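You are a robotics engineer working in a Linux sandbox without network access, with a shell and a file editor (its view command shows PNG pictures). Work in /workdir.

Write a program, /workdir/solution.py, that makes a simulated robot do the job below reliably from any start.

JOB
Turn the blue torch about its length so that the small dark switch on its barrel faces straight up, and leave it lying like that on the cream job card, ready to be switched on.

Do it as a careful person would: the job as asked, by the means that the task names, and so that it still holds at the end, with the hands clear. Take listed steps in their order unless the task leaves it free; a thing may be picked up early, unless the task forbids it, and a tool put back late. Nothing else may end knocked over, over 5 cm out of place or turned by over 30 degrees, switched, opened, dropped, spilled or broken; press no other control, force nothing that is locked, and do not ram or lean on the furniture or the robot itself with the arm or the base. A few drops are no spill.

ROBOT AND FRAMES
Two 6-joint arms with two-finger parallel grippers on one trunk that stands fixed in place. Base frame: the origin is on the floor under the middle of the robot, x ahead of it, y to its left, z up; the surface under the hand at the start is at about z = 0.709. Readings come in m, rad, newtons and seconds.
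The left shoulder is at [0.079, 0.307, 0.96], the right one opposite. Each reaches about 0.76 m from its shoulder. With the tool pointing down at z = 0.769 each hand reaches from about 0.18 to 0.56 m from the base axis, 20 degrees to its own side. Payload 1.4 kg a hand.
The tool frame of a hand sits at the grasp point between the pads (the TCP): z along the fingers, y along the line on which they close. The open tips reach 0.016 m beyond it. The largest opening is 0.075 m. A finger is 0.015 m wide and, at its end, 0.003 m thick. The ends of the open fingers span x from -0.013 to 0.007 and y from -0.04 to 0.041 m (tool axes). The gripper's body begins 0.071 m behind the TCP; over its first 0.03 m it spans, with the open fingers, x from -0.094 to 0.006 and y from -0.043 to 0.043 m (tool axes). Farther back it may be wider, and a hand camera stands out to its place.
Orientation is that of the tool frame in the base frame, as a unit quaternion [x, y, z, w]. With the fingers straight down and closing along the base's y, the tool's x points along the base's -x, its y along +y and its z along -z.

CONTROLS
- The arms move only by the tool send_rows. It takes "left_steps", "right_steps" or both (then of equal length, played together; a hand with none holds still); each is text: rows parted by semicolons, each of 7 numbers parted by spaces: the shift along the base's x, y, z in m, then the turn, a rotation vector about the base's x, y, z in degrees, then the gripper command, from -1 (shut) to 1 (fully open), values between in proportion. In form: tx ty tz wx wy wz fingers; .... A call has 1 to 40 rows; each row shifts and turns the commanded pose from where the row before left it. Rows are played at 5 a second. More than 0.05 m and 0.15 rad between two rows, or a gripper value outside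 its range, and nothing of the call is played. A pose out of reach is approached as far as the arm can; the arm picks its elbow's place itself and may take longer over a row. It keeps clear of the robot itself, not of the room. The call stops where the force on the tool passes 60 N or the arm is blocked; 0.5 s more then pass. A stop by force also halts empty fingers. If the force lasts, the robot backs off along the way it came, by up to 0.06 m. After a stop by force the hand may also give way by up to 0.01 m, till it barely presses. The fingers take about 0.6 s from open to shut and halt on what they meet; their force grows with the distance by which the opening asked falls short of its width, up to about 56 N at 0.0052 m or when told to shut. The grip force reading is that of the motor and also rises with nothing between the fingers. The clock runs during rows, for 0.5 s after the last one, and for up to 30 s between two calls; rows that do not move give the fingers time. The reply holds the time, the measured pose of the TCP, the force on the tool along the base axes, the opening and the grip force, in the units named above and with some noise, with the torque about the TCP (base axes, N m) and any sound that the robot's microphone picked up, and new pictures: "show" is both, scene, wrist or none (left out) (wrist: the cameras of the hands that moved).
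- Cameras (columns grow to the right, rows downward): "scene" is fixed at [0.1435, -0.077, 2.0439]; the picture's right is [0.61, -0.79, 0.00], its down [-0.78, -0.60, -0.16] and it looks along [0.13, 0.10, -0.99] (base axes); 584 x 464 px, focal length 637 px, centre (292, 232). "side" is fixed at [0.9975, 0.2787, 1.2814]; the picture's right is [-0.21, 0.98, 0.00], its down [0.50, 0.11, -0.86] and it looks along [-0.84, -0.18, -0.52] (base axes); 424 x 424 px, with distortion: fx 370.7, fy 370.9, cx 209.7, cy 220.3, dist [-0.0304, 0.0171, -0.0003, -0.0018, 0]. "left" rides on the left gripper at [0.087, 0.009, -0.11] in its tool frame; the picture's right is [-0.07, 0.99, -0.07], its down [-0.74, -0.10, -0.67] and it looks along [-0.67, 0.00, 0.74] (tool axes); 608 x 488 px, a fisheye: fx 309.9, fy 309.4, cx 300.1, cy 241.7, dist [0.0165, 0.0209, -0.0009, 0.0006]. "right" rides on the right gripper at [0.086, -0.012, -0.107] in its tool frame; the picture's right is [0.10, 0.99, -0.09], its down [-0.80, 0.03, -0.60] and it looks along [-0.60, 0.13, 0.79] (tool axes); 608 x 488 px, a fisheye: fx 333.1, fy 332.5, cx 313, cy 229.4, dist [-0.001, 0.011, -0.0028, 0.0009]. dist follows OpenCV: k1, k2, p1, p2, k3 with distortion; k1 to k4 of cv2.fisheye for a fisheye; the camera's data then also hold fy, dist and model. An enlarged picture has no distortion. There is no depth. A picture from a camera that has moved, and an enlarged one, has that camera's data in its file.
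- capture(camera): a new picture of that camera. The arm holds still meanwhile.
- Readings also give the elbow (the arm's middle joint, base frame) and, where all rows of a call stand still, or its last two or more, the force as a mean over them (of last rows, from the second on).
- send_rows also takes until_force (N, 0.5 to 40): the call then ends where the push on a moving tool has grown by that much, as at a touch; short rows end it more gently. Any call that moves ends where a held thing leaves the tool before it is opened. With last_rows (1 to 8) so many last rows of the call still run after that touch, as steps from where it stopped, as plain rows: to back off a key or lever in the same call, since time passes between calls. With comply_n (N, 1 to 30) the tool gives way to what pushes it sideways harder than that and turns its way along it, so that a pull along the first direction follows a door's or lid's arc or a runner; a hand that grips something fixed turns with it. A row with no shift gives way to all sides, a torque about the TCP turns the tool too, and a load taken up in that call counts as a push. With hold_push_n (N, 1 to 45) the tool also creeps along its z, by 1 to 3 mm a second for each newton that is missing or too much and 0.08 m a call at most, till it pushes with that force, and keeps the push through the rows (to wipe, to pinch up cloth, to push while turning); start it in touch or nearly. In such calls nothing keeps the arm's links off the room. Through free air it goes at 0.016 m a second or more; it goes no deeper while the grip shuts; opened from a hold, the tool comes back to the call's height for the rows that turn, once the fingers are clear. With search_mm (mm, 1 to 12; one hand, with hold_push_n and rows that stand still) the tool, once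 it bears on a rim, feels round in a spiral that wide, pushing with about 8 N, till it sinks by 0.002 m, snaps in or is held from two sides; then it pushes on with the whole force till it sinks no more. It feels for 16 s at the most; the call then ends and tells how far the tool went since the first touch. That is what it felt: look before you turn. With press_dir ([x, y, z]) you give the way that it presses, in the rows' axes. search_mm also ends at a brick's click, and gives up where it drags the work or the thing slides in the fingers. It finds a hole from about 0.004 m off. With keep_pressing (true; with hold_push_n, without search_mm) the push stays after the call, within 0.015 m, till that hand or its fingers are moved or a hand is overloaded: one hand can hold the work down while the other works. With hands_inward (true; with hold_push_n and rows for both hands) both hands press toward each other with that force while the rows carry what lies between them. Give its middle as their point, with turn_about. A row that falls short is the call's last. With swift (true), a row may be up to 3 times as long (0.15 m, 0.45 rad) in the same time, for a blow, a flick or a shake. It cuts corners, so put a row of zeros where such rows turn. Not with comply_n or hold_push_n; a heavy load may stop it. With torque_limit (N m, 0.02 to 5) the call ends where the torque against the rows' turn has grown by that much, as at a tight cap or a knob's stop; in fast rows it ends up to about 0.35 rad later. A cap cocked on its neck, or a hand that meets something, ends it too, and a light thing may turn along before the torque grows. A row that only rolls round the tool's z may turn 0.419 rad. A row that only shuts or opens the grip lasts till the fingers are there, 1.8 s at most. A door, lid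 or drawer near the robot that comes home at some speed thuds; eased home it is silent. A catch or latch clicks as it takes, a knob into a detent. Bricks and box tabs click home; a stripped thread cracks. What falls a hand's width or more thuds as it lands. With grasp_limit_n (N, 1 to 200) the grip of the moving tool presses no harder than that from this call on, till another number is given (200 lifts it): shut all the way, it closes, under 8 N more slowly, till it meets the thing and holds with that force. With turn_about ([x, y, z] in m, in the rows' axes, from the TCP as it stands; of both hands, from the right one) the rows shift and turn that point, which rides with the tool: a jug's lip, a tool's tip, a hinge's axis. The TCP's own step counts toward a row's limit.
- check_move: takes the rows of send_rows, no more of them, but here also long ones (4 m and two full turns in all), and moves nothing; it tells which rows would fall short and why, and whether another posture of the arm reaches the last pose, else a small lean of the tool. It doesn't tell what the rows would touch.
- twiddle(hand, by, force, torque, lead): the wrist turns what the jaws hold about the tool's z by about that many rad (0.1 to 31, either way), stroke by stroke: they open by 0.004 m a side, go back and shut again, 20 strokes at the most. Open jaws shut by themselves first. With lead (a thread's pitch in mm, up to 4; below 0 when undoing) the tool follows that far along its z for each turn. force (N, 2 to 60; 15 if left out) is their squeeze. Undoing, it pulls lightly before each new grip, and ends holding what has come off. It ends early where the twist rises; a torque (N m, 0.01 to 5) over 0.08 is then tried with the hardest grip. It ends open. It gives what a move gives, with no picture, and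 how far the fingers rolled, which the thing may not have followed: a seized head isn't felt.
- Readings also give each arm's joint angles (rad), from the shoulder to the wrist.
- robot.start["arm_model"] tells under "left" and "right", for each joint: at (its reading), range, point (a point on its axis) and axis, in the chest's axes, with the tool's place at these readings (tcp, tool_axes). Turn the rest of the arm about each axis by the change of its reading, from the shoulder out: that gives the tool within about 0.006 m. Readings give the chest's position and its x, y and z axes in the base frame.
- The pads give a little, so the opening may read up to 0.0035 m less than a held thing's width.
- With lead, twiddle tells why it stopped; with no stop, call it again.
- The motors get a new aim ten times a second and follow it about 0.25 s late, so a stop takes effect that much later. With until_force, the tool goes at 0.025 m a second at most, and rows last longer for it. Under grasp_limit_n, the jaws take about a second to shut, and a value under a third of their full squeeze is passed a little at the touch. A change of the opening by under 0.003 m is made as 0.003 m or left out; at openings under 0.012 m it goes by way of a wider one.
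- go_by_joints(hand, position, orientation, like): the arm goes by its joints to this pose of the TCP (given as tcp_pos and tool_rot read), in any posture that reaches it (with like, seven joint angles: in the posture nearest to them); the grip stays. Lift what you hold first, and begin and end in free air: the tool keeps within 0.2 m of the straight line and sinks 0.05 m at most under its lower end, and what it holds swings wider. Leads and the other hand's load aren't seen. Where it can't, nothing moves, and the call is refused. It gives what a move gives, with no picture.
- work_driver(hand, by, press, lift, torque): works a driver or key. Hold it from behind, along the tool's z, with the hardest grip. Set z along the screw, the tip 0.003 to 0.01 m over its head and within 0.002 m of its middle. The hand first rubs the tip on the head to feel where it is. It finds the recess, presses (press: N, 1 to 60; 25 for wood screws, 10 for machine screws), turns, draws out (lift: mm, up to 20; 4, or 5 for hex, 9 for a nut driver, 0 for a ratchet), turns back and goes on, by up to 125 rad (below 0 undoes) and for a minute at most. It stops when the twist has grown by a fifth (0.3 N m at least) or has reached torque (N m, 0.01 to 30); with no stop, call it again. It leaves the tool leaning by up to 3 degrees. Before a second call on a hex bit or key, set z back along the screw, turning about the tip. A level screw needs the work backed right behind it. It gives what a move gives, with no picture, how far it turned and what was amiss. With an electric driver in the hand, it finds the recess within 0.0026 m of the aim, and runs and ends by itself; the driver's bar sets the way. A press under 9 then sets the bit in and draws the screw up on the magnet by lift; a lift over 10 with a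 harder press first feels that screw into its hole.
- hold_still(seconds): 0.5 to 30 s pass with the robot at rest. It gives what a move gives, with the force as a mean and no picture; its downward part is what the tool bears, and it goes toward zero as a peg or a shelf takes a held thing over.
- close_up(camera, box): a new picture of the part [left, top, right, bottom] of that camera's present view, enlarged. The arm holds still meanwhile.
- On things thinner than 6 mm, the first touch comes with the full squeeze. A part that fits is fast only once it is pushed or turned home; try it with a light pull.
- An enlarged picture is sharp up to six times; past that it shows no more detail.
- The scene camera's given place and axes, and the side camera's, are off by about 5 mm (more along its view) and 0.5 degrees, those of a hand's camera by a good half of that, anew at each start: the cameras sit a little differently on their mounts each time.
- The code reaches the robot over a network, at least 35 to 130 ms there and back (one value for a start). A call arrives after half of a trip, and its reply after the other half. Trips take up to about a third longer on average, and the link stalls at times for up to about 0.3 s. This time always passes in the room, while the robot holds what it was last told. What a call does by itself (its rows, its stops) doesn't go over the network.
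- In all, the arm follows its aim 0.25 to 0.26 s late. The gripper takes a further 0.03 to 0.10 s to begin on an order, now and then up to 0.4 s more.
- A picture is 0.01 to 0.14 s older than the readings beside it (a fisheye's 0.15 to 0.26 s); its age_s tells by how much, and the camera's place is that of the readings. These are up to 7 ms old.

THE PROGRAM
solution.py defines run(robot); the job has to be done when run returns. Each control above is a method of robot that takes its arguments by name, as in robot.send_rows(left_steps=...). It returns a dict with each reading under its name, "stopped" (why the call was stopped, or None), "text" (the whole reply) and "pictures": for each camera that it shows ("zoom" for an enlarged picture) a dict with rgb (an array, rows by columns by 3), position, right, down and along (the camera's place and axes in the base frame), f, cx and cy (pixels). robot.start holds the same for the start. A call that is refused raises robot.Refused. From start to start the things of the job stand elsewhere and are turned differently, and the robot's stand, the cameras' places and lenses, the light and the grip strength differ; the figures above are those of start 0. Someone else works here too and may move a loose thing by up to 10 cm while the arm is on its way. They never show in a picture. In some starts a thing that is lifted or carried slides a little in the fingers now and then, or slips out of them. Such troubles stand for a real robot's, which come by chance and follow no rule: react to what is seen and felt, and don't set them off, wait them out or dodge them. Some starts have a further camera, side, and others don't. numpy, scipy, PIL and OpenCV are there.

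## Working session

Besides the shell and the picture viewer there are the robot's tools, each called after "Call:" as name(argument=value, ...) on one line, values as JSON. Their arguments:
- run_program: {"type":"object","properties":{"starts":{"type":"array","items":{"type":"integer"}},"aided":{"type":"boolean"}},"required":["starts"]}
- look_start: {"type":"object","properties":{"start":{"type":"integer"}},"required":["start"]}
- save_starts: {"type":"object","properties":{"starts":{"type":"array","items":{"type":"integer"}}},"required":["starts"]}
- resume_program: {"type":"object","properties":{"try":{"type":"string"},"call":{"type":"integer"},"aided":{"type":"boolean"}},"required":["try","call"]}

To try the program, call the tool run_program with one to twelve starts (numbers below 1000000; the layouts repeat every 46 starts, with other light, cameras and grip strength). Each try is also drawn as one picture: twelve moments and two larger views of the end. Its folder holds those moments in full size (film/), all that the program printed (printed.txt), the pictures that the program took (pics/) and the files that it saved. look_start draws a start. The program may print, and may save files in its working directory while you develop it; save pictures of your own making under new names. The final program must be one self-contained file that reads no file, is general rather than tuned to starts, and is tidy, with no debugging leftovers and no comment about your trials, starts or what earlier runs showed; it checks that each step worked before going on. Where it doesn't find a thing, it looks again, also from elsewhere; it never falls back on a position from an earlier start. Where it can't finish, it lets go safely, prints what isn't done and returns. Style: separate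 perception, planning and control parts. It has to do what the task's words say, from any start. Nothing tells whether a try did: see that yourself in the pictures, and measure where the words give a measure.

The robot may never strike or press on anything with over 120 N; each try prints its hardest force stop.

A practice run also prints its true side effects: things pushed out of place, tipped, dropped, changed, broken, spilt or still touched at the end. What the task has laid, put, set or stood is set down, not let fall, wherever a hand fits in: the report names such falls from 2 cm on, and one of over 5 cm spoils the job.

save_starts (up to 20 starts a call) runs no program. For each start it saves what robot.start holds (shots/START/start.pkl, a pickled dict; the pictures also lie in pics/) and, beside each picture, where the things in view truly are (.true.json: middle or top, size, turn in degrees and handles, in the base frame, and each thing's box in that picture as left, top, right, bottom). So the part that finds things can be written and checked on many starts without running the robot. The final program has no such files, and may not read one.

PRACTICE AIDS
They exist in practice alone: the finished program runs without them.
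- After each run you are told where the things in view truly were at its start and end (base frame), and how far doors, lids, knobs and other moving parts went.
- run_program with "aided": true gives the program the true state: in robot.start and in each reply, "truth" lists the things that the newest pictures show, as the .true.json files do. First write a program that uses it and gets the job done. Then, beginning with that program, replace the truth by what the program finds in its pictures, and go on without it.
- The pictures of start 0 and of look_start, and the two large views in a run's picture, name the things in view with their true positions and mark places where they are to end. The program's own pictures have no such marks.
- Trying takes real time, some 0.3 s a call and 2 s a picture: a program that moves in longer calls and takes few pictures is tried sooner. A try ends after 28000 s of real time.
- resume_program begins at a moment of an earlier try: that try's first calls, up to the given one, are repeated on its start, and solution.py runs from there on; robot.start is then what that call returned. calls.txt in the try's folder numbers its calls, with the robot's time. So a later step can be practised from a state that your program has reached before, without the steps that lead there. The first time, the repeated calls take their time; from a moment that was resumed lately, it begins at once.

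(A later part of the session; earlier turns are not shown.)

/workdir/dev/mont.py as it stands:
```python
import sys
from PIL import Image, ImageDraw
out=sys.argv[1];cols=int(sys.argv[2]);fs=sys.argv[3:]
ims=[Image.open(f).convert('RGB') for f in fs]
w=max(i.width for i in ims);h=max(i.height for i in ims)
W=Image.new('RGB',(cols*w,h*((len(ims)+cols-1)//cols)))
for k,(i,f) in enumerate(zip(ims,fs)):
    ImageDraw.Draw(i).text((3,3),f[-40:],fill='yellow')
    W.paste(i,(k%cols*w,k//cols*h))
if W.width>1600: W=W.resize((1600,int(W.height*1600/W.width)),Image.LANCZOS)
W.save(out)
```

View /workdir/dev/c.png

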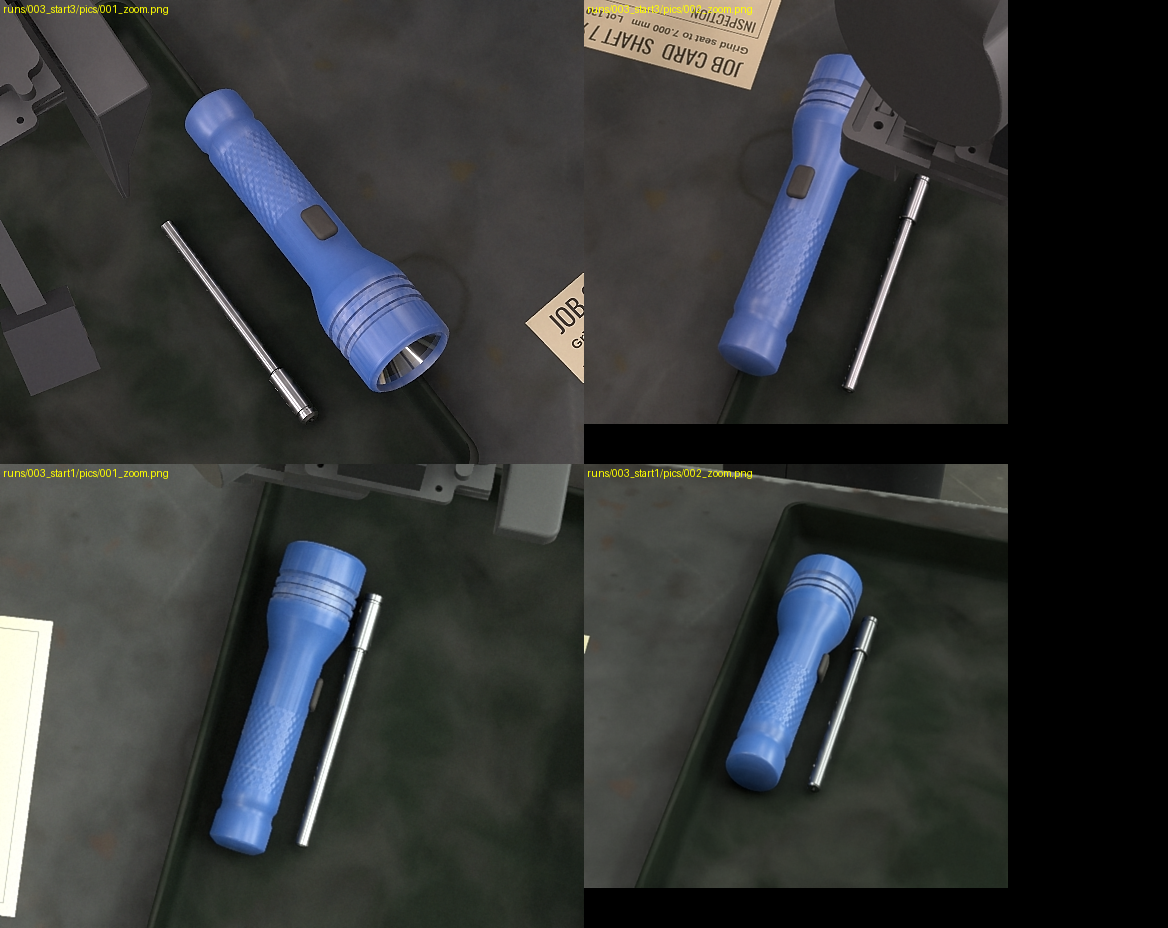

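```bash
cd /workdir; python3 - <<'E'
import pickle,numpy as np
for s in(3,21,32):
    st,log=pickle.load(open(f'runs/004_start{s}/log.pkl','rb'))
    for i,(h,p,R,r) in enumerate(log):
        if p is None: continue
        ex=[l for l in r['text'].split('\n') if not l.startswith(('left_','right_','chest','clock'))]
        if ex or (s==3 and i in(7,8,9)): print(s,i,h,r[h+'_joint angles'],ex)
E
P=runs/004_start3/pics;python3 dev/mont.py dev/c.png 3 $P/00[26]_right.png $P/025_right.png $P/028_zoom.png $P/03[02]_zoom.png
```

```text
3 0 left [-0.326, -0.08, 0.0, 2.04, 1.18, 1.58, -0.325] ["left joints allow a turn about the tool's z of: [1.745, -2.618]"]
3 1 right [0.688, 0.513, 0.0, 1.51, 1.124, 1.566, 0.262] ["right joints allow a turn about the tool's z of: [1.745, -2.443]"]
3 2 right [0.824, 0.74, 0.0, 1.14, 1.257, 1.564, 0.387] ["right joints allow a turn about the tool's z of: [1.571, -2.443]"]
3 3 right [0.745, 0.565, 0.0, 1.794, 0.796, 1.564, 0.314] ["right joints allow a turn about the tool's z of: [1.745, -2.443]"]
3 4 right [0.766, 0.545, 0.0, 2.054, 0.384, 1.623, 0.323] ["right joints allow a turn about the tool's z of: [1.745, -2.443]"]
3 5 right [0.562, 0.524, 0.0, 2.168, 0.199, 1.175, 0.216] ["right joints allow a turn about the tool's z of: [1.92, -2.269]"]
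3 6 right [0.951, 0.696, 0.0, 1.833, 0.667, 2.03, 0.487] ["right joints allow a turn about the tool's z of: [0.0, -2.618]"]
3 7 right [0.773, 0.55, 0.0, 2.049, 0.391, 1.635, 0.33] ["right joints allow a turn about the tool's z of: [1.745, -2.443]"]
3 8 right [0.817, 0.351, 0.0, 2.325, 0.058, 1.728, 0.346] ["right hand out of reach, approached as far as the arm can: row 4 (row 4: the arm would meet the robot's body; short by 0.004 m and 0.07 rad)", "right joints allow a turn about the tool's z of: [0.0, -2.443]"]
3 9 right [0.799, 0.473, 0.0, 2.065, 0.429, 1.487, -0.492] ["right joints allow a turn about the tool's z of: [2.618, -1.571]"]
3 10 right [0.75, 0.48, 0.0, 2.054, 0.531, 1.744, 1.178] ["right joints allow a turn about the tool's z of: [0.873, -3.491]"]
3 11 right [0.754, 0.588, 0.0, 1.979, 0.475, 1.609, 0.33] ["right joints allow a turn about the tool's z of: [1.745, -2.443]"]
3 12 right [0.759, 0.592, 0.0, 1.972, 0.478, 1.609, 0.33] ["right joints allow a turn about the tool's z of: [1.745, -2.443]"]
3 13 right [0.766, 0.599, 0.0, 1.955, 0.485, 1.609, 0.333] ["right joints allow a turn about the tool's z of: [1.745, -2.443]"]
3 14 right [0.764, 0.599, 0.0, 1.957, 0.483, 1.609, 0.333] ["right joints allow a turn about the tool's z of: [1.745, -2.443]"]
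3 15 right [0.761, 0.599, 0.0, 1.962, 0.483, 1.609, 0.332] ["right joints allow a turn about the tool's z of: [1.745, -2.443]"]
3 16 right [0.761, 0.6, 0.0, 1.967, 0.466, 1.609, 0.332] ["right joints allow a turn about the tool's z of: [1.745, -2.443]"]
3 17 right [0.761, 0.613, 0.0, 1.97, 0.452, 1.609, 0.332] ["right joints allow a turn about the tool's z of: [1.745, -2.443]"]
3 18 right [0.763, 0.672, 0.0, 1.981, 0.386, 1.609, 0.333] ["right joints allow a turn about the tool's z of: [1.745, -2.443]"]
3 19 right [0.775, 0.67, 0.0, 2.019, 0.363, 1.609, 0.339] ["right joints allow a turn about the tool's z of: [1.745, -2.443]"]
3 21 right [0.777, 0.67, 0.0, 2.026, 0.356, 1.609, 0.339] ["right joints allow a turn about the tool's z of: [1.745, -2.443]"]
3 23 right [0.777, 0.67, 0.0, 2.026, 0.356, 1.609, 0.339] ["right joints allow a turn about the tool's z of: [1.745, -2.443]"]
3 25 right [0.684, 0.445, 0.0, 1.59, 1.178, 1.534, 0.681] ["right joints allow a turn about the tool's z of: [1.396, -2.793]"]
3 26 right [-0.314, -0.019, 0.0, 2.021, 1.21, 1.588, -0.307] ["right joints allow a turn about the tool's z of: [2.618, -1.745]"]
3 27 left [0.895, 0.956, 0.0, 0.742, 1.429, 1.571, 0.457] ["left joints allow a turn about the tool's z of: [2.618, -1.571]"]
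3 28 left [0.785, 0.663, 0.0, 1.297, 1.194, 1.573, 0.351] ["left joints allow a turn about the tool's z of: [2.443, -1.745]"]
3 29 left [0.944, 0.89, 0.0, 1.185, 1.063, 1.571, 0.504] ["left joints allow a turn about the tool's z of: [2.618, -1.571]"]
3 30 left [0.976, 0.853, 0.0, 1.491, 0.661, 1.655, 0.527] ["left joints allow a turn about the tool's z of: [2.618, -1.571]"]
3 31 left [1.093, 1.105, 0.0, 1.019, 1.143, 2.028, 0.635] ["left joints allow a turn about the tool's z of: [2.793, 0.0]"]
3 32 left [0.831, 0.754, 0.0, 1.78, 0.279, 1.248, 0.49] ["left joints allow a turn about the tool's z of: [2.618, -1.571]"]
3 33 left [0.977, 0.824, 0.0, 1.513, 0.641, 1.655, 0.534] ["left joints allow a turn about the tool's z of: [2.618, -1.571]"]
3 34 left [1.021, 0.646, 0.0, 1.803, 0.293, 1.819, 0.545] ["left hand out of reach, approached as far as the arm can: row 4 (row 4: the arm would meet the robot's body; short by 0.004 m and 0.07 rad)", "left joints allow a turn about the tool's z of: [2.618, 0.0]"]
3 35 left [1.021, 0.648, 0.0, 1.803, 0.293, 1.819, 0.545] ["left hand out of reach, approached as far as the arm can: row 1 (row 1: the arm would meet the robot's body; short by 0.0 m and 0.087 rad)", "left joints allow a turn about the tool's z of: [2.618, 0.0]"]
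3 36 left [0.93, 0.73, 0.0, 1.628, 0.632, 1.154, -1.222] ["left joints allow a turn about the tool's z of: [0.698, -3.316]"]
3 37 left [0.951, 0.723, 0.0, 1.77, 0.304, 1.377, -0.311] ["left joints allow a turn about the tool's z of: [1.745, -2.443]"]
3 38 left [0.949, 0.723, 0.0, 1.78, 0.298, 1.377, -0.311] ["left joints allow a turn about the tool's z of: [1.745, -2.443]"]
3 39 left [0.948, 0.723, 0.0, 1.789, 0.295, 1.375, -0.312] ["left joints allow a turn about the tool's z of: [1.745, -2.443]"]
3 40 left [0.948, 0.723, 0.0, 1.789, 0.295, 1.375, -0.312] ["left joints allow a turn about the tool's z of: [1.745, -2.443]"]
3 41 left [0.951, 0.723, 0.0, 1.778, 0.295, 1.377, -0.311] ["left joints allow a turn about the tool's z of: [1.745, -2.443]"]
3 42 left [0.951, 0.724, 0.0, 1.773, 0.293, 1.377, -0.311] ["left joints allow a turn about the tool's z of: [1.745, -2.443]"]
3 43 left [0.951, 0.737, 0.0, 1.773, 0.284, 1.377, -0.311] ["left joints allow a turn about the tool's z of: [1.745, -2.443]"]
3 44 left [0.949, 0.787, 0.0, 1.773, 0.23, 1.377, -0.311] ["left joints allow a turn about the tool's z of: [1.745, -2.443]"]
3 45 left [0.967, 0.785, 0.0, 1.813, 0.199, 1.381, -0.295] ["left joints allow a turn about the tool's z of: [1.745, -2.443]"]
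3 47 left [0.969, 0.785, 0.0, 1.813, 0.199, 1.382, -0.295] ["left joints allow a turn about the tool's z of: [1.745, -2.443]"]
3 49 left [0.969, 0.785, 0.0, 1.813, 0.199, 1.382, -0.295] ["left joints allow a turn about the tool's z of: [1.745, -2.443]"]
3 51 left [0.92, 0.555, 0.0, 1.421, 0.887, 1.391, 0.103] ["left joints allow a turn about the tool's z of: [2.269, -1.92]"]
3 52 left [-0.452, -0.086, 0.0, 2.065, 1.285, 1.244, -1.299] ["left joints allow a turn about the tool's z of: [0.698, -3.665]"]
21 0 left [-0.33, -0.08, 0.0, 1.716, 1.51, 1.576, -0.326] ["left joints allow a turn about the tool's z of: [1.222, -1.92]"]
21 1 right [0.644, 0.531, 0.0, 1.147, 1.456, 1.571, 0.216] ["right joints allow a turn about the tool's z of: [1.92, -2.269]"]
21 2 right [0.719, 0.661, 0.0, 0.937, 1.534, 1.571, 0.283] ['right hand out of reach, approached as far as the arm can: row 3 (row 3: joint 4 at its end (1 is at the shoulder); short by 0.02 m and 0.0 rad)', "right joints allow a turn about the tool's z of: [1.745, -2.443]"]
21 3 right [0.616, 0.384, 0.0, 1.709, 1.059, 1.573, 0.185] ["right joints allow a turn about the tool's z of: [1.92, -2.269]"]
21 4 right [0.621, 0.297, 0.0, 2.026, 0.649, 1.597, 0.188] ["right joints allow a turn about the tool's z of: [1.92, -2.269]"]
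21 5 right [0.405, 0.291, 0.0, 2.082, 0.576, 1.141, 0.051] ["right joints allow a turn about the tool's z of: [2.094, -2.094]"]
21 6 right [0.827, 0.417, 0.0, 1.908, 0.803, 2.033, 0.346] ["right joints allow a turn about the tool's z of: [1.745, -2.443]"]
21 7 right [0.627, 0.3, 0.0, 2.021, 0.654, 1.604, 0.187] ["right joints allow a turn about the tool's z of: [1.92, -2.269]"]
21 8 right [0.665, -0.007, 0.0, 2.347, 0.29, 1.686, 0.201] ["right joints allow a turn about the tool's z of: [1.92, -2.443]"]
21 9 right [0.632, 0.182, 0.0, 2.072, 0.672, 1.412, -0.653] ["right joints allow a turn about the tool's z of: [2.793, -1.396]"]
21 10 right [0.635, 0.206, 0.0, 2.039, 0.766, 1.799, 1.052] ["right joints allow a turn about the tool's z of: [0.873, -3.316]"]
21 11 right [0.625, 0.276, 0.0, 2.037, 0.651, 1.609, 0.195] ["right joints allow a turn about the tool's z of: [1.92, -2.269]"]
21 12 right [0.63, 0.278, 0.0, 2.035, 0.651, 1.609, 0.197] ["right joints allow a turn about the tool's z of: [1.92, -2.269]"]
21 13 right [0.639, 0.284, 0.0, 2.026, 0.651, 1.609, 0.202] ["right joints allow a turn about the tool's z of: [1.92, -2.269]"]
21 14 right [0.635, 0.284, 0.0, 2.026, 0.651, 1.609, 0.202] ["right joints allow a turn about the tool's z of: [1.92, -2.269]"]
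21 15 right [0.63, 0.284, 0.0, 2.028, 0.649, 1.609, 0.197] ["right joints allow a turn about the tool's z of: [1.92, -2.269]"]
21 16 right [0.628, 0.284, 0.0, 2.035, 0.632, 1.609, 0.195] ["right joints allow a turn about the tool's z of: [1.92, -2.269]"]
21 17 right [0.628, 0.295, 0.0, 2.046, 0.613, 1.609, 0.195] ["right joints allow a turn about the tool's z of: [1.92, -2.269]"]
21 18 right [0.627, 0.337, 0.0, 2.077, 0.539, 1.609, 0.194] ["right joints allow a turn about the tool's z of: [1.92, -2.269]"]
21 19 right [0.639, 0.335, 0.0, 2.11, 0.531, 1.607, 0.199] ["right joints allow a turn about the tool's z of: [1.92, -2.269]"]
21 21 right [0.639, 0.335, 0.0, 2.11, 0.531, 1.607, 0.199] ["right joints allow a turn about the tool's z of: [1.92, -2.269]"]
21 23 right [0.639, 0.335, 0.0, 2.11, 0.531, 1.607, 0.199] ["right joints allow a turn about the tool's z of: [1.92, -2.269]"]
21 25 right [0.562, 0.297, 0.0, 1.407, 1.426, 1.578, 0.555] ["right joints allow a turn about the tool's z of: [1.396, -2.793]"]
21 26 right [-0.475, -0.031, 0.0, 1.672, 1.494, 1.578, -0.468] ["right joints allow a turn about the tool's z of: [2.793, -1.571]"]
21 27 left [0.757, 0.606, 0.0, 0.997, 1.525, 1.567, 0.414] ['left hand out of reach, approached as far as the arm can: row 16 (row 16: joint 4 at its end (1 is at the shoulder); short by 0.025 m and 0.017 rad)', "left joints allow a turn about the tool's z of: [2.618, -1.571]"]
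21 28 left [0.604, 0.391, 0.0, 1.342, 1.414, 1.569, 0.262] ["left joints allow a turn about the tool's z of: [2.443, -1.745]"]
21 29 left [0.812, 0.508, 0.0, 1.452, 1.164, 1.567, 0.463] ["left joints allow a turn about the tool's z of: [2.618, -1.571]"]
21 30 left [0.836, 0.435, 0.0, 1.782, 0.764, 1.63, 0.483] ["left joints allow a turn about the tool's z of: [2.618, -1.571]"]
21 31 left [1.005, 0.614, 0.0, 1.543, 1.054, 2.026, 0.634] ["left joints allow a turn about the tool's z of: [2.793, -1.396]"]
21 32 left [0.656, 0.358, 0.0, 1.983, 0.52, 1.203, 0.408] ["left joints allow a turn about the tool's z of: [2.618, -1.571]"]
21 33 left [0.838, 0.414, 0.0, 1.806, 0.75, 1.63, 0.48] ["left joints allow a turn about the tool's z of: [2.618, -1.571]"]
21 34 left [0.915, 0.157, 0.0, 2.124, 0.389, 1.801, 0.51] ["left joints allow a turn about the tool's z of: [2.618, -1.571]"]
21 35 left [0.873, 0.353, 0.0, 1.803, 0.908, 1.833, 1.381] ["left joints allow a turn about the tool's z of: [3.665, -0.524]"]
21 36 left [0.857, 0.335, 0.0, 1.836, 0.731, 1.452, -0.344] ["left joints allow a turn about the tool's z of: [1.745, -2.443]"]
21 37 left [0.848, 0.412, 0.0, 1.805, 0.752, 1.634, 0.482] ["left joints allow a turn about the tool's z of: [2.618, -1.571]"]
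21 38 left [0.843, 0.412, 0.0, 1.806, 0.752, 1.634, 0.482] ["left joints allow a turn about the tool's z of: [2.618, -1.571]"]
21 39 left [0.836, 0.412, 0.0, 1.808, 0.752, 1.634, 0.48] ["left joints allow a turn about the tool's z of: [2.618, -1.571]"]
21 40 left [0.838, 0.412, 0.0, 1.808, 0.752, 1.634, 0.482] ["left joints allow a turn about the tool's z of: [2.618, -1.571]"]
21 41 left [0.84, 0.414, 0.0, 1.803, 0.756, 1.634, 0.482] ["left joints allow a turn about the tool's z of: [2.618, -1.571]"]
21 42 left [0.841, 0.421, 0.0, 1.803, 0.744, 1.634, 0.482] ["left joints allow a turn about the tool's z of: [2.618, -1.571]"]
21 43 left [0.841, 0.428, 0.0, 1.81, 0.726, 1.634, 0.482] ["left joints allow a turn about the tool's z of: [2.618, -1.571]"]
21 44 left [0.841, 0.461, 0.0, 1.848, 0.656, 1.634, 0.483] ["left joints allow a turn about the tool's z of: [2.618, -1.571]"]
21 45 left [0.859, 0.459, 0.0, 1.885, 0.644, 1.634, 0.506] ["left joints allow a turn about the tool's z of: [2.618, -1.571]"]
21 47 left [0.859, 0.456, 0.0, 1.888, 0.639, 1.635, 0.506] ["left joints allow a turn about the tool's z of: [2.618, -1.571]"]
21 49 left [0.859, 0.456, 0.0, 1.888, 0.639, 1.635, 0.506] ["left joints allow a turn about the tool's z of: [2.618, -1.571]"]
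21 51 left [0.782, 0.466, 0.0, 1.134, 1.531, 1.578, 0.864] ["left joints allow a turn about the tool's z of: [0.0, -1.047]"]
21 52 left [-0.703, 0.035, 0.0, 1.571, 1.529, 1.571, -0.609] ["left joints allow a turn about the tool's z of: [0.0, 0.0]"]
32 0 left [-0.321, -0.079, 0.0, 1.74, 1.485, 1.573, -0.319] ["left joints allow a turn about the tool's z of: [1.745, -2.443]"]
32 1 right [0.703, 0.419, 0.0, 1.337, 1.379, 1.573, 0.274] ["right joints allow a turn about the tool's z of: [1.745, -2.443]"]
32 2 right [0.845, 0.691, 0.0, 0.909, 1.517, 1.571, 0.405] ["right joints allow a turn about the tool's z of: [1.571, 0.0]"]
32 3 right [0.764, 0.393, 0.0, 1.716, 1.047, 1.571, 0.33] ["right joints allow a turn about the tool's z of: [1.745, -2.443]"]
32 4 right [0.787, 0.321, 0.0, 2.011, 0.656, 1.63, 0.344] ["right joints allow a turn about the tool's z of: [1.745, -2.443]"]
32 5 right [0.572, 0.272, 0.0, 2.152, 0.471, 1.18, 0.23] ["right joints allow a turn about the tool's z of: [1.92, -2.443]"]
32 6 right [0.976, 0.492, 0.0, 1.81, 0.909, 2.03, 0.515] ["right joints allow a turn about the tool's z of: [1.571, -1.571]"]
32 7 right [0.791, 0.321, 0.0, 2.011, 0.658, 1.637, 0.349] ["right joints allow a turn about the tool's z of: [1.745, -2.443]"]
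32 8 right [0.862, 0.031, 0.0, 2.321, 0.316, 1.778, 0.372] ["right joints allow a turn about the tool's z of: [1.745, -1.92]"]
32 9 right [0.805, 0.199, 0.0, 2.068, 0.637, 1.45, -0.49] ["right joints allow a turn about the tool's z of: [2.618, -1.571]"]
32 10 right [0.806, 0.239, 0.0, 2.011, 0.805, 1.815, 1.227] ["right joints allow a turn about the tool's z of: [0.698, -3.491]"]
32 11 right [0.791, 0.298, 0.0, 2.023, 0.656, 1.637, 0.354] ["right joints allow a turn about the tool's z of: [1.745, -2.443]"]
32 12 right [0.792, 0.309, 0.0, 2.012, 0.656, 1.637, 0.354] ["right joints allow a turn about the tool's z of: [1.745, -2.443]"]
32 13 right [0.798, 0.316, 0.0, 2.002, 0.658, 1.637, 0.356] ["right joints allow a turn about the tool's z of: [1.745, -2.443]"]
32 14 right [0.796, 0.316, 0.0, 2.004, 0.658, 1.637, 0.356] ["right joints allow a turn about the tool's z of: [1.745, -2.443]"]
32 15 right [0.792, 0.316, 0.0, 2.007, 0.658, 1.637, 0.353] ["right joints allow a turn about the tool's z of: [1.745, -2.443]"]
32 16 right [0.792, 0.316, 0.0, 2.019, 0.641, 1.637, 0.353] ["right joints allow a turn about the tool's z of: [1.745, -2.443]"]
32 17 right [0.792, 0.321, 0.0, 2.026, 0.621, 1.637, 0.353] ["right joints allow a turn about the tool's z of: [1.745, -2.443]"]
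32 18 right [0.792, 0.365, 0.0, 2.061, 0.546, 1.637, 0.353] ["right joints allow a turn about the tool's z of: [1.745, -1.92]"]
32 19 right [0.805, 0.363, 0.0, 2.094, 0.532, 1.635, 0.367] ["right joints allow a turn about the tool's z of: [1.745, -1.745]"]
32 21 right [0.806, 0.363, 0.0, 2.094, 0.534, 1.637, 0.367] ["right joints allow a turn about the tool's z of: [1.745, -2.094]"]
32 23 right [0.806, 0.363, 0.0, 2.094, 0.531, 1.637, 0.367] ["right joints allow a turn about the tool's z of: [1.745, -2.618]"]
32 25 right [0.717, 0.291, 0.0, 1.433, 1.407, 1.578, 0.71] ["right joints allow a turn about the tool's z of: [1.222, -2.967]"]
32 26 right [-0.328, -0.094, 0.0, 1.744, 1.485, 1.578, -0.325] ["right joints allow a turn about the tool's z of: [2.443, -1.571]"]
32 27 left [0.852, 0.658, 0.0, 0.941, 1.529, 1.569, 0.471] ['left hand out of reach, approached as far as the arm can: row 17 (row 17: joint 4 at its end (1 is at the shoulder); short by 0.013 m and 0.017 rad)', "left joints allow a turn about the tool's z of: [0.175, -1.571]"]
32 28 left [0.719, 0.41, 0.0, 1.353, 1.388, 1.571, 0.342] ["left joints allow a turn about the tool's z of: [2.443, -1.745]"]
32 29 left [0.908, 0.564, 0.0, 1.408, 1.159, 1.569, 0.527] ["left joints allow a turn about the tool's z of: [2.618, -1.571]"]
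32 30 left [0.942, 0.496, 0.0, 1.731, 0.766, 1.653, 0.557] ["left joints allow a turn about the tool's z of: [2.793, -1.396]"]
32 31 left [1.091, 0.712, 0.0, 1.414, 1.129, 2.012, 0.696] ["left joints allow a turn about the tool's z of: [1.571, -1.222]"]
32 32 left [0.771, 0.387, 0.0, 1.986, 0.443, 1.234, 0.489] ["left joints allow a turn about the tool's z of: [2.618, -1.571]"]
32 33 left [0.941, 0.471, 0.0, 1.749, 0.754, 1.646, 0.555] ["left joints allow a turn about the tool's z of: [2.793, -1.396]"]
32 34 left [1.028, 0.239, 0.0, 2.056, 0.41, 1.847, 0.583] ["left joints allow a turn about the tool's z of: [2.269, -1.396]"]
32 35 left [0.976, 0.428, 0.0, 1.728, 0.93, 1.838, 1.452] ["left joints allow a turn about the tool's z of: [3.665, -0.524]"]
32 36 left [0.965, 0.4, 0.0, 1.789, 0.709, 1.485, -0.276] ["left joints allow a turn about the tool's z of: [1.745, -2.443]"]
32 37 left [0.949, 0.473, 0.0, 1.747, 0.756, 1.649, 0.55] ["left joints allow a turn about the tool's z of: [2.793, -1.396]"]
32 38 left [0.946, 0.473, 0.0, 1.747, 0.756, 1.649, 0.55] ["left joints allow a turn about the tool's z of: [2.793, -1.396]"]
32 39 left [0.942, 0.471, 0.0, 1.754, 0.756, 1.649, 0.55] ["left joints allow a turn about the tool's z of: [2.618, -1.396]"]
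32 40 left [0.944, 0.473, 0.0, 1.754, 0.756, 1.649, 0.55] ["left joints allow a turn about the tool's z of: [2.793, -1.396]"]
32 41 left [0.946, 0.473, 0.0, 1.747, 0.757, 1.649, 0.552] ["left joints allow a turn about the tool's z of: [2.793, -1.396]"]
32 42 left [0.946, 0.478, 0.0, 1.747, 0.749, 1.649, 0.552] ["left joints allow a turn about the tool's z of: [2.793, -1.396]"]
32 43 left [0.946, 0.489, 0.0, 1.751, 0.731, 1.649, 0.552] ["left joints allow a turn about the tool's z of: [2.793, -1.396]"]
32 44 left [0.946, 0.524, 0.0, 1.787, 0.663, 1.649, 0.552] ["left joints allow a turn about the tool's z of: [1.745, -1.396]"]
32 45 left [0.963, 0.524, 0.0, 1.813, 0.654, 1.651, 0.576] ["left joints allow a turn about the tool's z of: [1.745, -1.396]"]
32 47 left [0.963, 0.524, 0.0, 1.813, 0.654, 1.653, 0.576] ["left joints allow a turn about the tool's z of: [1.92, -1.396]"]
32 49 left [0.963, 0.524, 0.0, 1.817, 0.648, 1.653, 0.576] ["left joints allow a turn about the tool's z of: [2.094, -1.396]"]
32 51 left [0.881, 0.506, 0.0, 1.112, 1.513, 1.578, 0.927] ["left joints allow a turn about the tool's z of: [0.175, -1.047]"]
32 52 left [-0.567, -0.016, 0.0, 1.649, 1.503, 1.574, -0.51] ["left joints allow a turn about the tool's z of: [1.571, -2.793]"]
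```

View /workdir/dev/c.png

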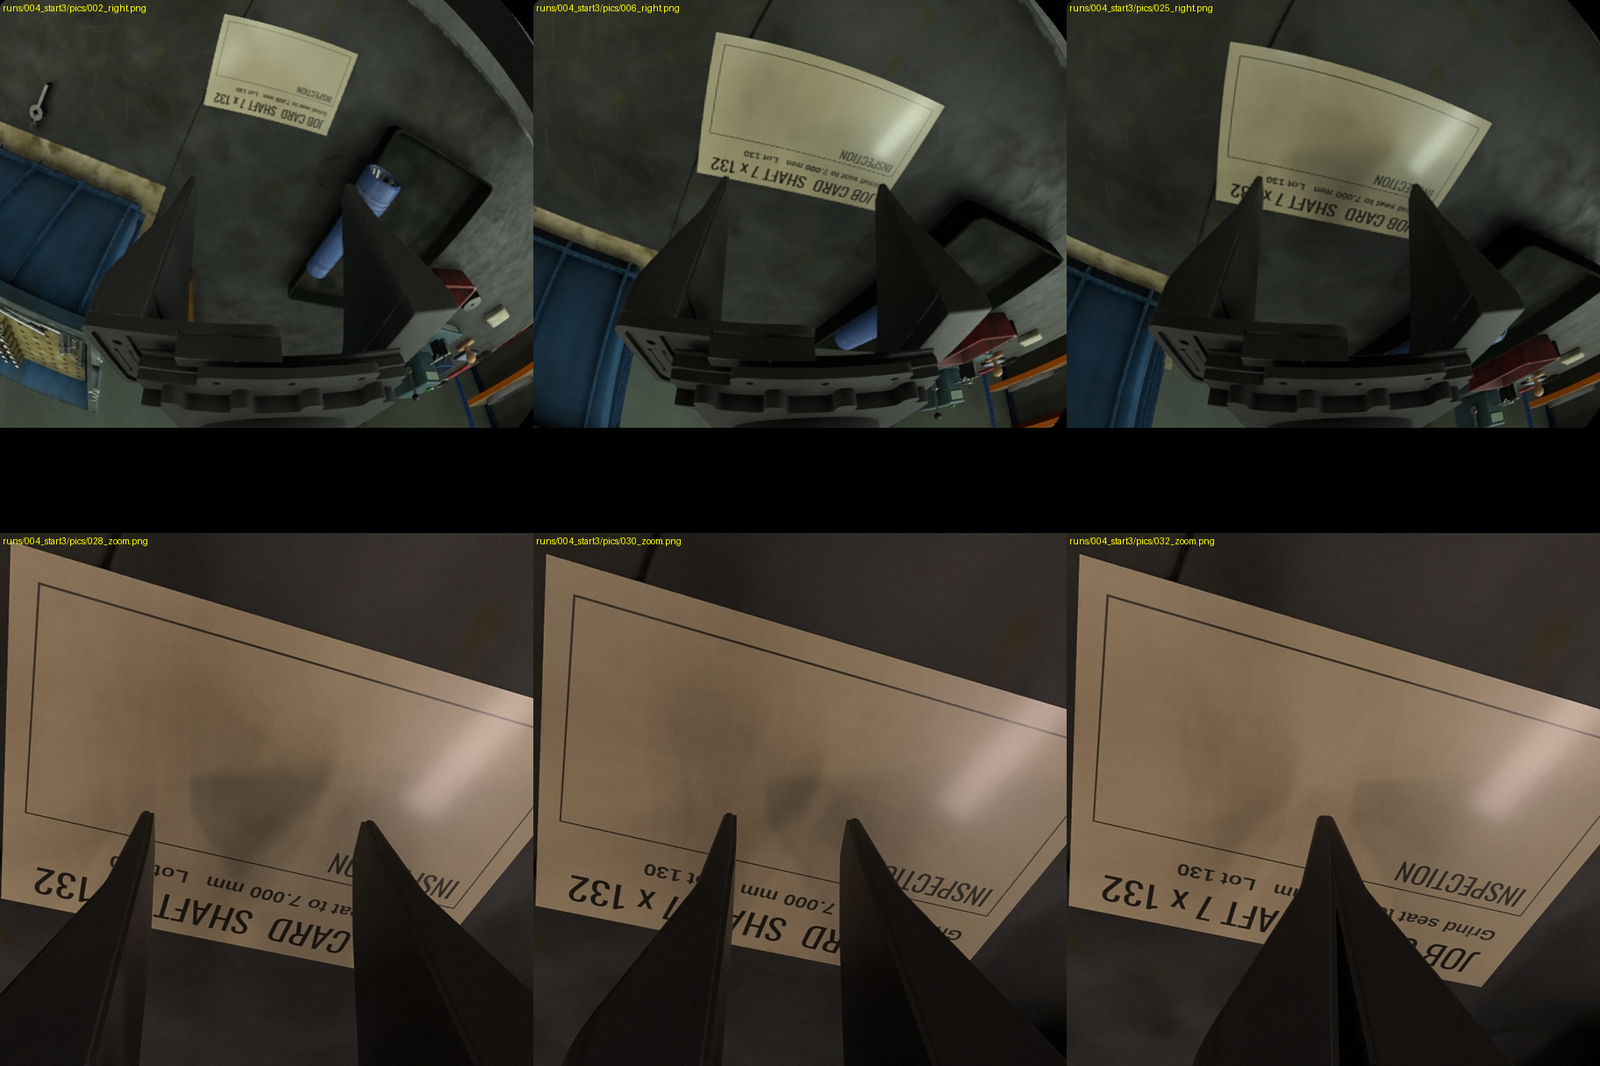

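```bash
cd /workdir; cat > dev/cam.py <<'E'
import numpy as np, cv2
from scipy.spatial.transform import Rotation as Rot
np.set_printoptions(precision=4,suppress=True,linewidth=200)
def axes(p): return np.stack([p['right'],p['down'],p['along']],1)
def rays(p,uv):
    uv=np.asarray(uv,float)
    m=(uv-[p['cx'],p['cy']])/[p['f'],p.get('fy',p['f'])]
    if p.get('model')=='fisheye':
        k=p['dist'];rd=np.linalg.norm(m,axis=-1)+1e-12;t=rd.copy()
        for _ in range(12): t=rd/(1+k[0]*t**2+k[1]*t**4+k[2]*t**6+k[3]*t**8)
        return np.concatenate([m*(np.sin(t)/rd)[...,None],np.cos(t)[...,None]],-1)
    if p.get('model')=='radial':
        m=cv2.undistortPoints(m.reshape(-1,1,2),np.eye(3),np.array(p['dist'])).reshape(m.shape)
    d=np.concatenate([m,np.ones_like(m[...,:1])],-1)
    return d/np.linalg.norm(d,axis=-1,keepdims=True)
def pix(p,X):
    X=np.asarray(X,float)
    if p.get('model')=='fisheye':
        k=p['dist'];r=np.linalg.norm(X[...,:2],axis=-1)+1e-12;t=np.arctan2(r,X[...,2])
        m=X[...,:2]*(t*(1+k[0]*t**2+k[1]*t**4+k[2]*t**6+k[3]*t**8)/r)[...,None]
    elif p.get('model')=='radial':
        m=cv2.projectPoints(X.reshape(-1,3),np.zeros(3),np.zeros(3),np.eye(3),np.array(p['dist']))[0].reshape(X.shape[:-1]+(2,))
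    else: m=X[...,:2]/X[...,2:]
    return m*[p['f'],p.get('fy',p['f'])]+[p['cx'],p['cy']]
def proj(p,X): return pix(p,(np.asarray(X)-p['position'])@axes(p))
E
cat > dev/pnp.py <<'E'
import pickle,sys
from cam import *
from scipy.optimize import least_squares
from scipy import ndimage as ni
def card_pts(p,C):
    g=cv2.GaussianBlur(p['rgb'][...,:2].mean(2).astype(np.float32),(0,0),0.6)
    g=cv2.resize(g,None,fx=3,fy=3,interpolation=cv2.INTER_CUBIC)
    uv=proj(p,C['c'])*3
    m0=np.zeros(g.shape,np.uint8);cv2.fillPoly(m0,[np.int32(proj(p,C['k'])*3)],1)
    hi=np.percentile(g[m0>0],55);lo=np.median(g[(cv2.dilate(m0,np.ones((121,121)))>0)&(m0==0)])
    lab,n=ni.label(g>(hi+lo)/2)
    m=ni.binary_fill_holes(lab>0);lab,n=ni.label(m)
    l=np.bincount(lab[m0>0])[1:].argmax()+1
    c=max(cv2.findContours((lab==l).astype(np.uint8),cv2.RETR_EXTERNAL,cv2.CHAIN_APPROX_NONE)[0],key=len)[::5,0]
    return (c+0.5)/3
for s in(3,21,32):
    st,log=pickle.load(open(f'../runs/004_start{s}/log.pkl','rb'))
    t=[t for t in st['truth'] if t['name']=='job card'][0]
    Rc=Rot.from_euler('z',t['yaw'],degrees=True).as_matrix();h2=np.array(t['size'][:2])/2
    C=dict(c=np.array(t['centre']));C['k']=C['c']+np.array([[a*h2[0],b*h2[1],0] for a,b in[(1,1),(1,-1),(-1,-1),(-1,1)]])@Rc.T
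    for i,(h,p,R,r) in enumerate(log):
        if p is None or i%26 not in(1,2,3,4,5,6,8,9,10,18): continue
        P=r['pictures'][h];uv=card_pts(P,C);d=rays(P,uv)@axes(P).T
        tcp=np.array(r[h+'_tcp_pos']);Rt=Rot.from_quat(r[h+'_tool_rot']).as_matrix()
        def res(x):
            E=Rot.from_rotvec(x[3:]).as_matrix();o=tcp+x[:3]+E@(P['position']-tcp);D=d@E.T
            X=o+D*((C['c'][2]-o[2])/D[:,2])[:,None]
            L=np.abs((X-C['c'])@Rc)[:,:2]-h2
            return L.max(1)*1e3*(P['position'][2]-C['c'][2])/(o[2]-C['c'][2])
        x=np.zeros(6)
        for fs,w in((8,1),(2,.3),(.3,0.01)): x=least_squares(lambda x:np.r_[res(x),w*x[:3]*3e3,w*x[3:]*100],x,loss='cauchy',f_scale=fs,x_scale=[.01]*3+[.05]*3).x
        print(s,i,h[0],'dp',np.round(x[:3]*1e3,1),'rot',np.round(np.degrees(x[3:]),1),'in tool',np.round(np.degrees(Rt.T@x[3:]),1),'res %.2f'%np.median(np.abs(res(x))))
E
cd dev; python3 pnp.py
```

```text
3 1 r dp [ 2.  -5.9  0.1] rot [-0.7 -0.1  0.5] in tool [ 0.6  0.2 -0.4] res 0.09
3 2 r dp [ 3.8 -7.3  0. ] rot [-0.6  0.2  0.5] in tool [ 0.5  0.5 -0.5] res 0.16
3 3 r dp [ 3.  -5.2 -0.9] rot [-0.8  0.2  0.7] in tool [ 0.7  0.5 -0.7] res 0.07
3 4 r dp [ 4.2 -7.5 -1.6] rot [-1.   0.2  0.6] in tool [ 0.7  0.6 -0.7] res 0.08
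3 5 r dp [ 3.3 -5.6 -1.7] rot [-1.   0.1  0.6] in tool [ 0.8  0.7 -0.5] res 0.07
3 6 r dp [ 5.8 -7.  -0.7] rot [-0.7  0.2  0.6] in tool [ 0.4  0.2 -0.8] res 0.08
3 8 r dp [ 3.4 -7.4 -2.2] rot [-1.2  0.2  0.6] in tool [ 0.6  0.7 -1. ] res 0.09
3 9 r dp [ 4.2 -6.3 -1.1] rot [-0.8  0.   0.5] in tool [ 0.1  0.8 -0.5] res 0.07
3 10 r dp [ 1.3 -6.3 -1. ] rot [-1.2  0.3  0.8] in tool [ 1.1 -0.2 -1. ] res 0.09
3 18 r dp [ 3.6 -6.5 -1.1] rot [-1.   0.   0.7] in tool [ 0.8  0.4 -0.8] res 0.09
3 27 l dp [ -1.5 -17.8  -0.8] rot [-1.6 -6.1  5.8] in tool [-1.2 -6.2 -5.7] res 0.12
3 28 l dp [ -0.6 -19.   -0. ] rot [-0.3 -5.8  5.4] in tool [-2.1 -5.3 -5.5] res 0.13
3 29 l dp [ -1.4 -17.9  -1.3] rot [-1.8 -6.1  5.8] in tool [-0.9 -6.3 -5.8] res 0.09
3 30 l dp [ -1.6 -17.9   2.1] rot [-2.9 -5.6  6.1] in tool [-0.8 -6.2 -6.1] res 0.09
3 31 l dp [ -2.  -20.   -1.8] rot [-4.7 -7.2  4.6] in tool [-0.3 -5.8 -7.9] res 0.09
3 32 l dp [ -2.8 -15.7   4.8] rot [-0.9 -3.6  6.2] in tool [-1.3 -5.9 -4. ] res 0.08
3 34 l dp [ -2.6 -17.1   9.6] rot [-4.7 -4.4  6.2] in tool [-0.6 -6.  -6.6] res 0.13
3 35 l dp [ -2.6 -17.1   9.5] rot [-4.7 -4.5  6.2] in tool [-0.6 -6.1 -6.6] res 0.12
3 36 l dp [ -5.9 -10.6   3.5] rot [-0.6 -4.2  5.7] in tool [-5.8  2.  -3.5] res 0.10
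3 44 l dp [ -5.5 -14.3   6.7] rot [-2.2 -3.6  6.4] in tool [-5.  -3.5 -4.6] res 0.11
21 1 r dp [-4.1 -0.1 -3.9] rot [ 1.1 -0.5 -0.7] in tool [-0.8 -0.9  0.7] res 0.10
21 2 r dp [-4.6 -3.  -3.4] rot [ 1.8 -0.6 -0.6] in tool [-1.4 -1.4  0.6] res 0.14
21 3 r dp [-4.5  2.1 -4.1] rot [ 0.7 -0.7 -0.7] in tool [-0.4 -0.9  0.7] res 0.13
21 4 r dp [-1.6  0.2 -3.5] rot [ 0.9  0.2 -0.4] in tool [-0.8 -0.2  0.5] res 0.15
21 5 r dp [-2.1  1.4 -0.7] rot [ 0.8 -0.2 -0.2] in tool [-0.7 -0.5  0.1] res 0.16
21 6 r dp [-1.1 -1.5 -5.6] rot [ 1.1  0.6 -0.6] in tool [-1.1  0.3  0.7] res 0.11
21 8 r dp [-1.5 -0.4 -3.1] rot [0.8 0.4 0.2] in tool [-0.9  0.1  0.3] res 0.11
21 9 r dp [-3.2 -0.4 -3. ] rot [ 0.3 -0.1 -0.4] in tool [ 0.1 -0.3  0.4] res 0.17
21 10 r dp [-0.4  0.4 -2.5] rot [ 1.2  0.5 -0.2] in tool [-0.8  0.9  0.4] res 0.10
21 18 r dp [-2.   0.6 -2.9] rot [ 0.8  0.1 -0.2] in tool [-0.7 -0.3  0.4] res 0.18
21 27 l dp [ 4.6 -0.1 -0.1] rot [1.1 0.2 2.3] in tool [-1.   0.5 -2.3] res 0.13
21 28 l dp [ 2.6  0.3 -1.7] rot [0.5 0.2 2.1] in tool [-0.4  0.3 -2.1] res 0.13
21 29 l dp [ 3.5  1.6 -0.7] rot [ 1.1 -0.   2.4] in tool [-1.   0.3 -2.4] res 0.13
21 30 l dp [ 2.8  2.7 -1.5] rot [0.6 0.1 2.4] in tool [-0.9  0.2 -2.2] res 0.15
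21 31 l dp [ 4.3  1.7 -2.9] rot [-0.3 -0.7  2. ] in tool [-0.4  0.1 -2. ] res 0.11
21 32 l dp [ 2.   1.5 -1.7] rot [1.  1.  2.1] in tool [-0.9  0.2 -2.3] res 0.15
21 34 l dp [ 1.8  2.5 -1.3] rot [0.  0.3 2.1] in tool [-1.   0.2 -1.8] res 0.12
21 35 l dp [ 2.5  1.3 -0.5] rot [ 0.9 -0.5  2.2] in tool [-1.1 -0.9 -1.9] res 0.10
21 36 l dp [-0.5  1.4 -2.3] rot [0.6 0.3 2.2] in tool [-0.5  0.6 -2.2] res 0.12
21 44 l dp [ 2.9  2.7 -1.7] rot [0.5 0.  2.4] in tool [-0.9  0.2 -2.2] res 0.16
32 1 r dp [  5.2 -10.9   0.9] rot [-3.1  0.7  1.9] in tool [ 2.6  1.9 -2. ] res 0.11
32 2 r dp [  4.1 -14.7   3. ] rot [-2.2 -0.3  2.1] in tool [ 2.   0.7 -2.2] res 0.13
32 3 r dp [  4.6 -10.3   0.9] rot [-3.5  0.6  2.3] in tool [ 2.9  2.  -2.2] res 0.10
32 4 r dp [  4.5 -13.3  -0.9] rot [-3.8  0.3  1.7] in tool [ 3.   1.9 -2.2] res 0.09
32 5 r dp [  2.3 -11.1  -5. ] rot [-3.4  0.2  1.6] in tool [ 2.8  2.1 -1.3] res 0.09
32 6 r dp [  7.1 -10.6   3.8] rot [-4.   0.4  1.8] in tool [ 2.9  1.  -3.1] res 0.10
32 8 r dp [  9.9 -18.6   0.9] rot [-3.9  3.6  3.4] in tool [ 0.   4.9 -4. ] res 0.54
32 9 r dp [  6.9 -11.3  -1.6] rot [-3.4 -0.1  1.8] in tool [ 0.4  3.2 -2. ] res 0.07
32 10 r dp [  0.1 -10.6  -1. ] rot [-4.3  0.7  1.7] in tool [ 3.6 -1.2 -2.7] res 0.13
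32 18 r dp [  3.8 -12.6  -0.5] rot [-3.9  0.2  1.9] in tool [ 3.   1.8 -2.4] res 0.09
32 27 l dp [10.7  6.7 -6.3] rot [0.7 2.6 0. ] in tool [ 0.3  2.7 -0. ] res 0.12
32 28 l dp [ 9.5  5.2 -6.7] rot [ 0.1  2.9 -0.4] in tool [0.9 2.7 0.4] res 0.19
32 29 l dp [ 8.6  8.2 -5.3] rot [0.9 2.2 0.1] in tool [ 0.   2.4 -0.1] res 0.09
32 30 l dp [ 8.3  8.7 -6.2] rot [ 0.9  2.1 -0. ] in tool [-0.1  2.3  0. ] res 0.12
32 31 l dp [10.4  8.9 -4.5] rot [0.8 2.1 0.3] in tool [0.2 2.2 0.6] res 0.10
32 32 l dp [ 6.7  4.9 -6.7] rot [ 0.8  2.1 -0.6] in tool [-0.   2.3 -0.4] res 0.16
32 34 l dp [ 9.4  8.5 -6.9] rot [ 1.2  2.1 -0.5] in tool [-0.1  2.4  0.5] res 0.10
32 35 l dp [ 4.2 11.9 -5.1] rot [ 1.1  2.3 -0.2] in tool [-1.9  1.5  0.7] res 0.13
32 36 l dp [ 6.6  2.1 -7.2] rot [ 0.5  2.1 -0.8] in tool [2.  1.2 0.2] res 0.18
32 44 l dp [ 8.   7.9 -5.9] rot [ 0.9  2.  -0.1] in tool [-0.1  2.2  0.1] res 0.15
```

```bash
cd /workdir/dev; python3 - <<'E'
src=open('pnp.py').read()
src=src.replace("if p is None or i%26 not in(1,2,3,4,5,6,8,9,10,18): continue","if p is None or i in(0,26,52): continue")
src=src[:src.index("        print(s,i,h[0]")]+"        if np.median(np.abs(res(x)))<0.22: OUT.setdefault((s,h),[]).append((i,x,r[h+'_joint angles'],st['arm_model'][h],tcp,Rt))\npickle.dump(OUT,open('pnp.pkl','wb'))"
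exec('OUT={}\n'+src)
E
cat > fitq.py <<'E'
import pickle
from cam import *
from scipy.optimize import least_squares
O=pickle.load(open('pnp.pkl','rb'))
def fk(m,q):
    R=np.eye(3);t=np.array([0,0,.96]);J=[]
    for i in(0,1,3,4,5,6):
        a=np.array(m['axis'][i]);a/=np.linalg.norm(a);p=np.array(m['point'][i])
        J.append((R@a,R@p+t))
        Q=Rot.from_rotvec(a*(q[i]-m['at'][i])).as_matrix()
        t=t+R@(p-Q@p);R=R@Q
    return R@m['tcp']+t,R@np.array(m['tool_axes']).T,J
for k,L in O.items():
    A=[];b=[];fe=[]
    for i,x,q,m,tcp,Rt in L:
        p,R,J=fk(m,q)
        fe.append(np.r_[(p-tcp)*1e3,np.degrees(Rot.from_matrix(R@Rt.T).as_rotvec())])
        Jm=np.array([np.r_[np.cross(a,p-o),a] for a,o in J]).T
        cam=Rt@[.087,0,-.11]
        M=np.zeros((6,6));M[:3,:3]=Rt;M[3:,3:]=Rt;M[:3,3:]=np.array([np.cross(Rt[:,j],-cam) for j in range(3)]).T
        B=np.zeros((6,4));B[:3,:3]=np.eye(3);B[5,3]=1
        A.append(np.c_[Jm,M,B]);b.append(x)
    w=np.tile([1e3]*3+[57.3/.3]*3,len(L))
    A=np.vstack(A);b=np.concatenate(b)
    sig=np.r_[[.03]*6,[.003]*3,[.005]*3,[.0005]*3,.005]
    c=np.linalg.lstsq(np.vstack([A*w[:,None],np.diag(1/sig)]),np.r_[b*w,np.zeros(16)],rcond=None)[0]
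    r=(b-A@c).reshape(-1,6)*([1e3]*3+[57.3]*3)
    print(k,len(L),'dq',np.round(np.degrees(c[:6]),1),'cam',np.round(c[6:9]*1e3,1),np.round(np.degrees(c[9:12]),2),'rms',np.round(r.std(0),2),'max',np.round(np.abs(r).max(0),1),'fk',np.round(np.abs(fe).max(0),1))
E
python3 fitq.py
```

```text
Traceback (most recent call last):
  File "<stdin>", line 4, in <module>
  File "<string>", line 24, in <module>
KeyError: 'right'
Traceback (most recent call last):
  File "/workdir/dev/fitq.py", line 4, in <module>
    O=pickle.load(open('pnp.pkl','rb'))
                  ~~~~^^^^^^^^^^^^^^^^
FileNotFoundError: [Errno 2] No such file or directory: 'pnp.pkl'
```

```bash
cd /workdir/dev; python3 - <<'E'
src=open('pnp.py').read()
src=src.replace("if p is None or i%26 not in(1,2,3,4,5,6,8,9,10,18): continue","if p is None or i in(0,25,26,51,52): continue")
src=src[:src.index("        print(s,i,h[0]")]+"        if np.median(np.abs(res(x)))<0.22: OUT.setdefault((s,h),[]).append((i,x,r[h+'_joint angles'],st['arm_model'][h],tcp,Rt))\npickle.dump(OUT,open('pnp.pkl','wb'))"
exec('OUT={}\n'+src)
E
python3 fitq.py
```

```text
(3, 'right') 21 dq [-0.7  0.2 -0.3  0.9  0.5 -1.1] cam [ 0.1 -0.9  1.3] [ 0.01 -0.   -0.01] rms [0.85 0.77 0.48 0.15 0.14 0.14] max [1.5 1.7 1.4 0.5 0.3 0.3] fk [0.8 0.4 0.5 0.1 0.1 0.2]
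(3, 'left') 21 dq [ 2.2 -2.5  3.  -5.5  3.5  6.5] cam [ 0.7 -1.6  2.5] [-0.49  0.   -0.15] rms [0.72 0.99 0.92 0.14 0.22 0.12] max [1.7 3.4 2.6 0.3 0.5 0.3] fk [0.6 0.7 0.5 0.1 0.1 0.1]
(21, 'right') 19 dq [-0.4 -0.9  0.6 -0.4 -0.7  0. ] cam [1.5 1.5 4.8] [-0.05  0.19 -0.03] rms [0.75 0.99 0.71 0.25 0.35 0.15] max [1.8 2.4 1.4 0.9 0.8 0.3] fk [0.7 0.4 0.5 0.1 0.2 0.1]
(21, 'left') 21 dq [-0.4  0.4  0.2  0.1  0.5  1.8] cam [-1.6 -0.6 -1.4] [-0.07 -0.16 -0.04] rms [0.85 0.75 0.72 0.18 0.08 0.11] max [1.7 1.9 1.8 0.6 0.2 0.2] fk [0.4 0.5 0.8 0.1 0.1 0.2]
(32, 'right') 20 dq [-0.5  1.3 -1.4  2.5  2.  -2.5] cam [ 0.4 -1.7 -1.6] [ 0.07  0.05 -0.03] rms [0.87 1.14 1.08 0.33 0.14 0.13] max [2.  2.3 4.5 1.2 0.5 0.2] fk [0.7 0.6 0.4 0.2 0.2 0.1]
(32, 'left') 20 dq [-1.4  0.6  0.4  1.1 -1.5 -1.1] cam [-9.9  0.7 -2.5] [-0.69  0.52 -0.  ] rms [ 3.6   1.43 18.52  4.85  2.14  0.26] max [15.1  3.6 80.8 21.2  9.3  0.8] fk [0.7 0.6 0.7 0.1 0.2 0.1]
```

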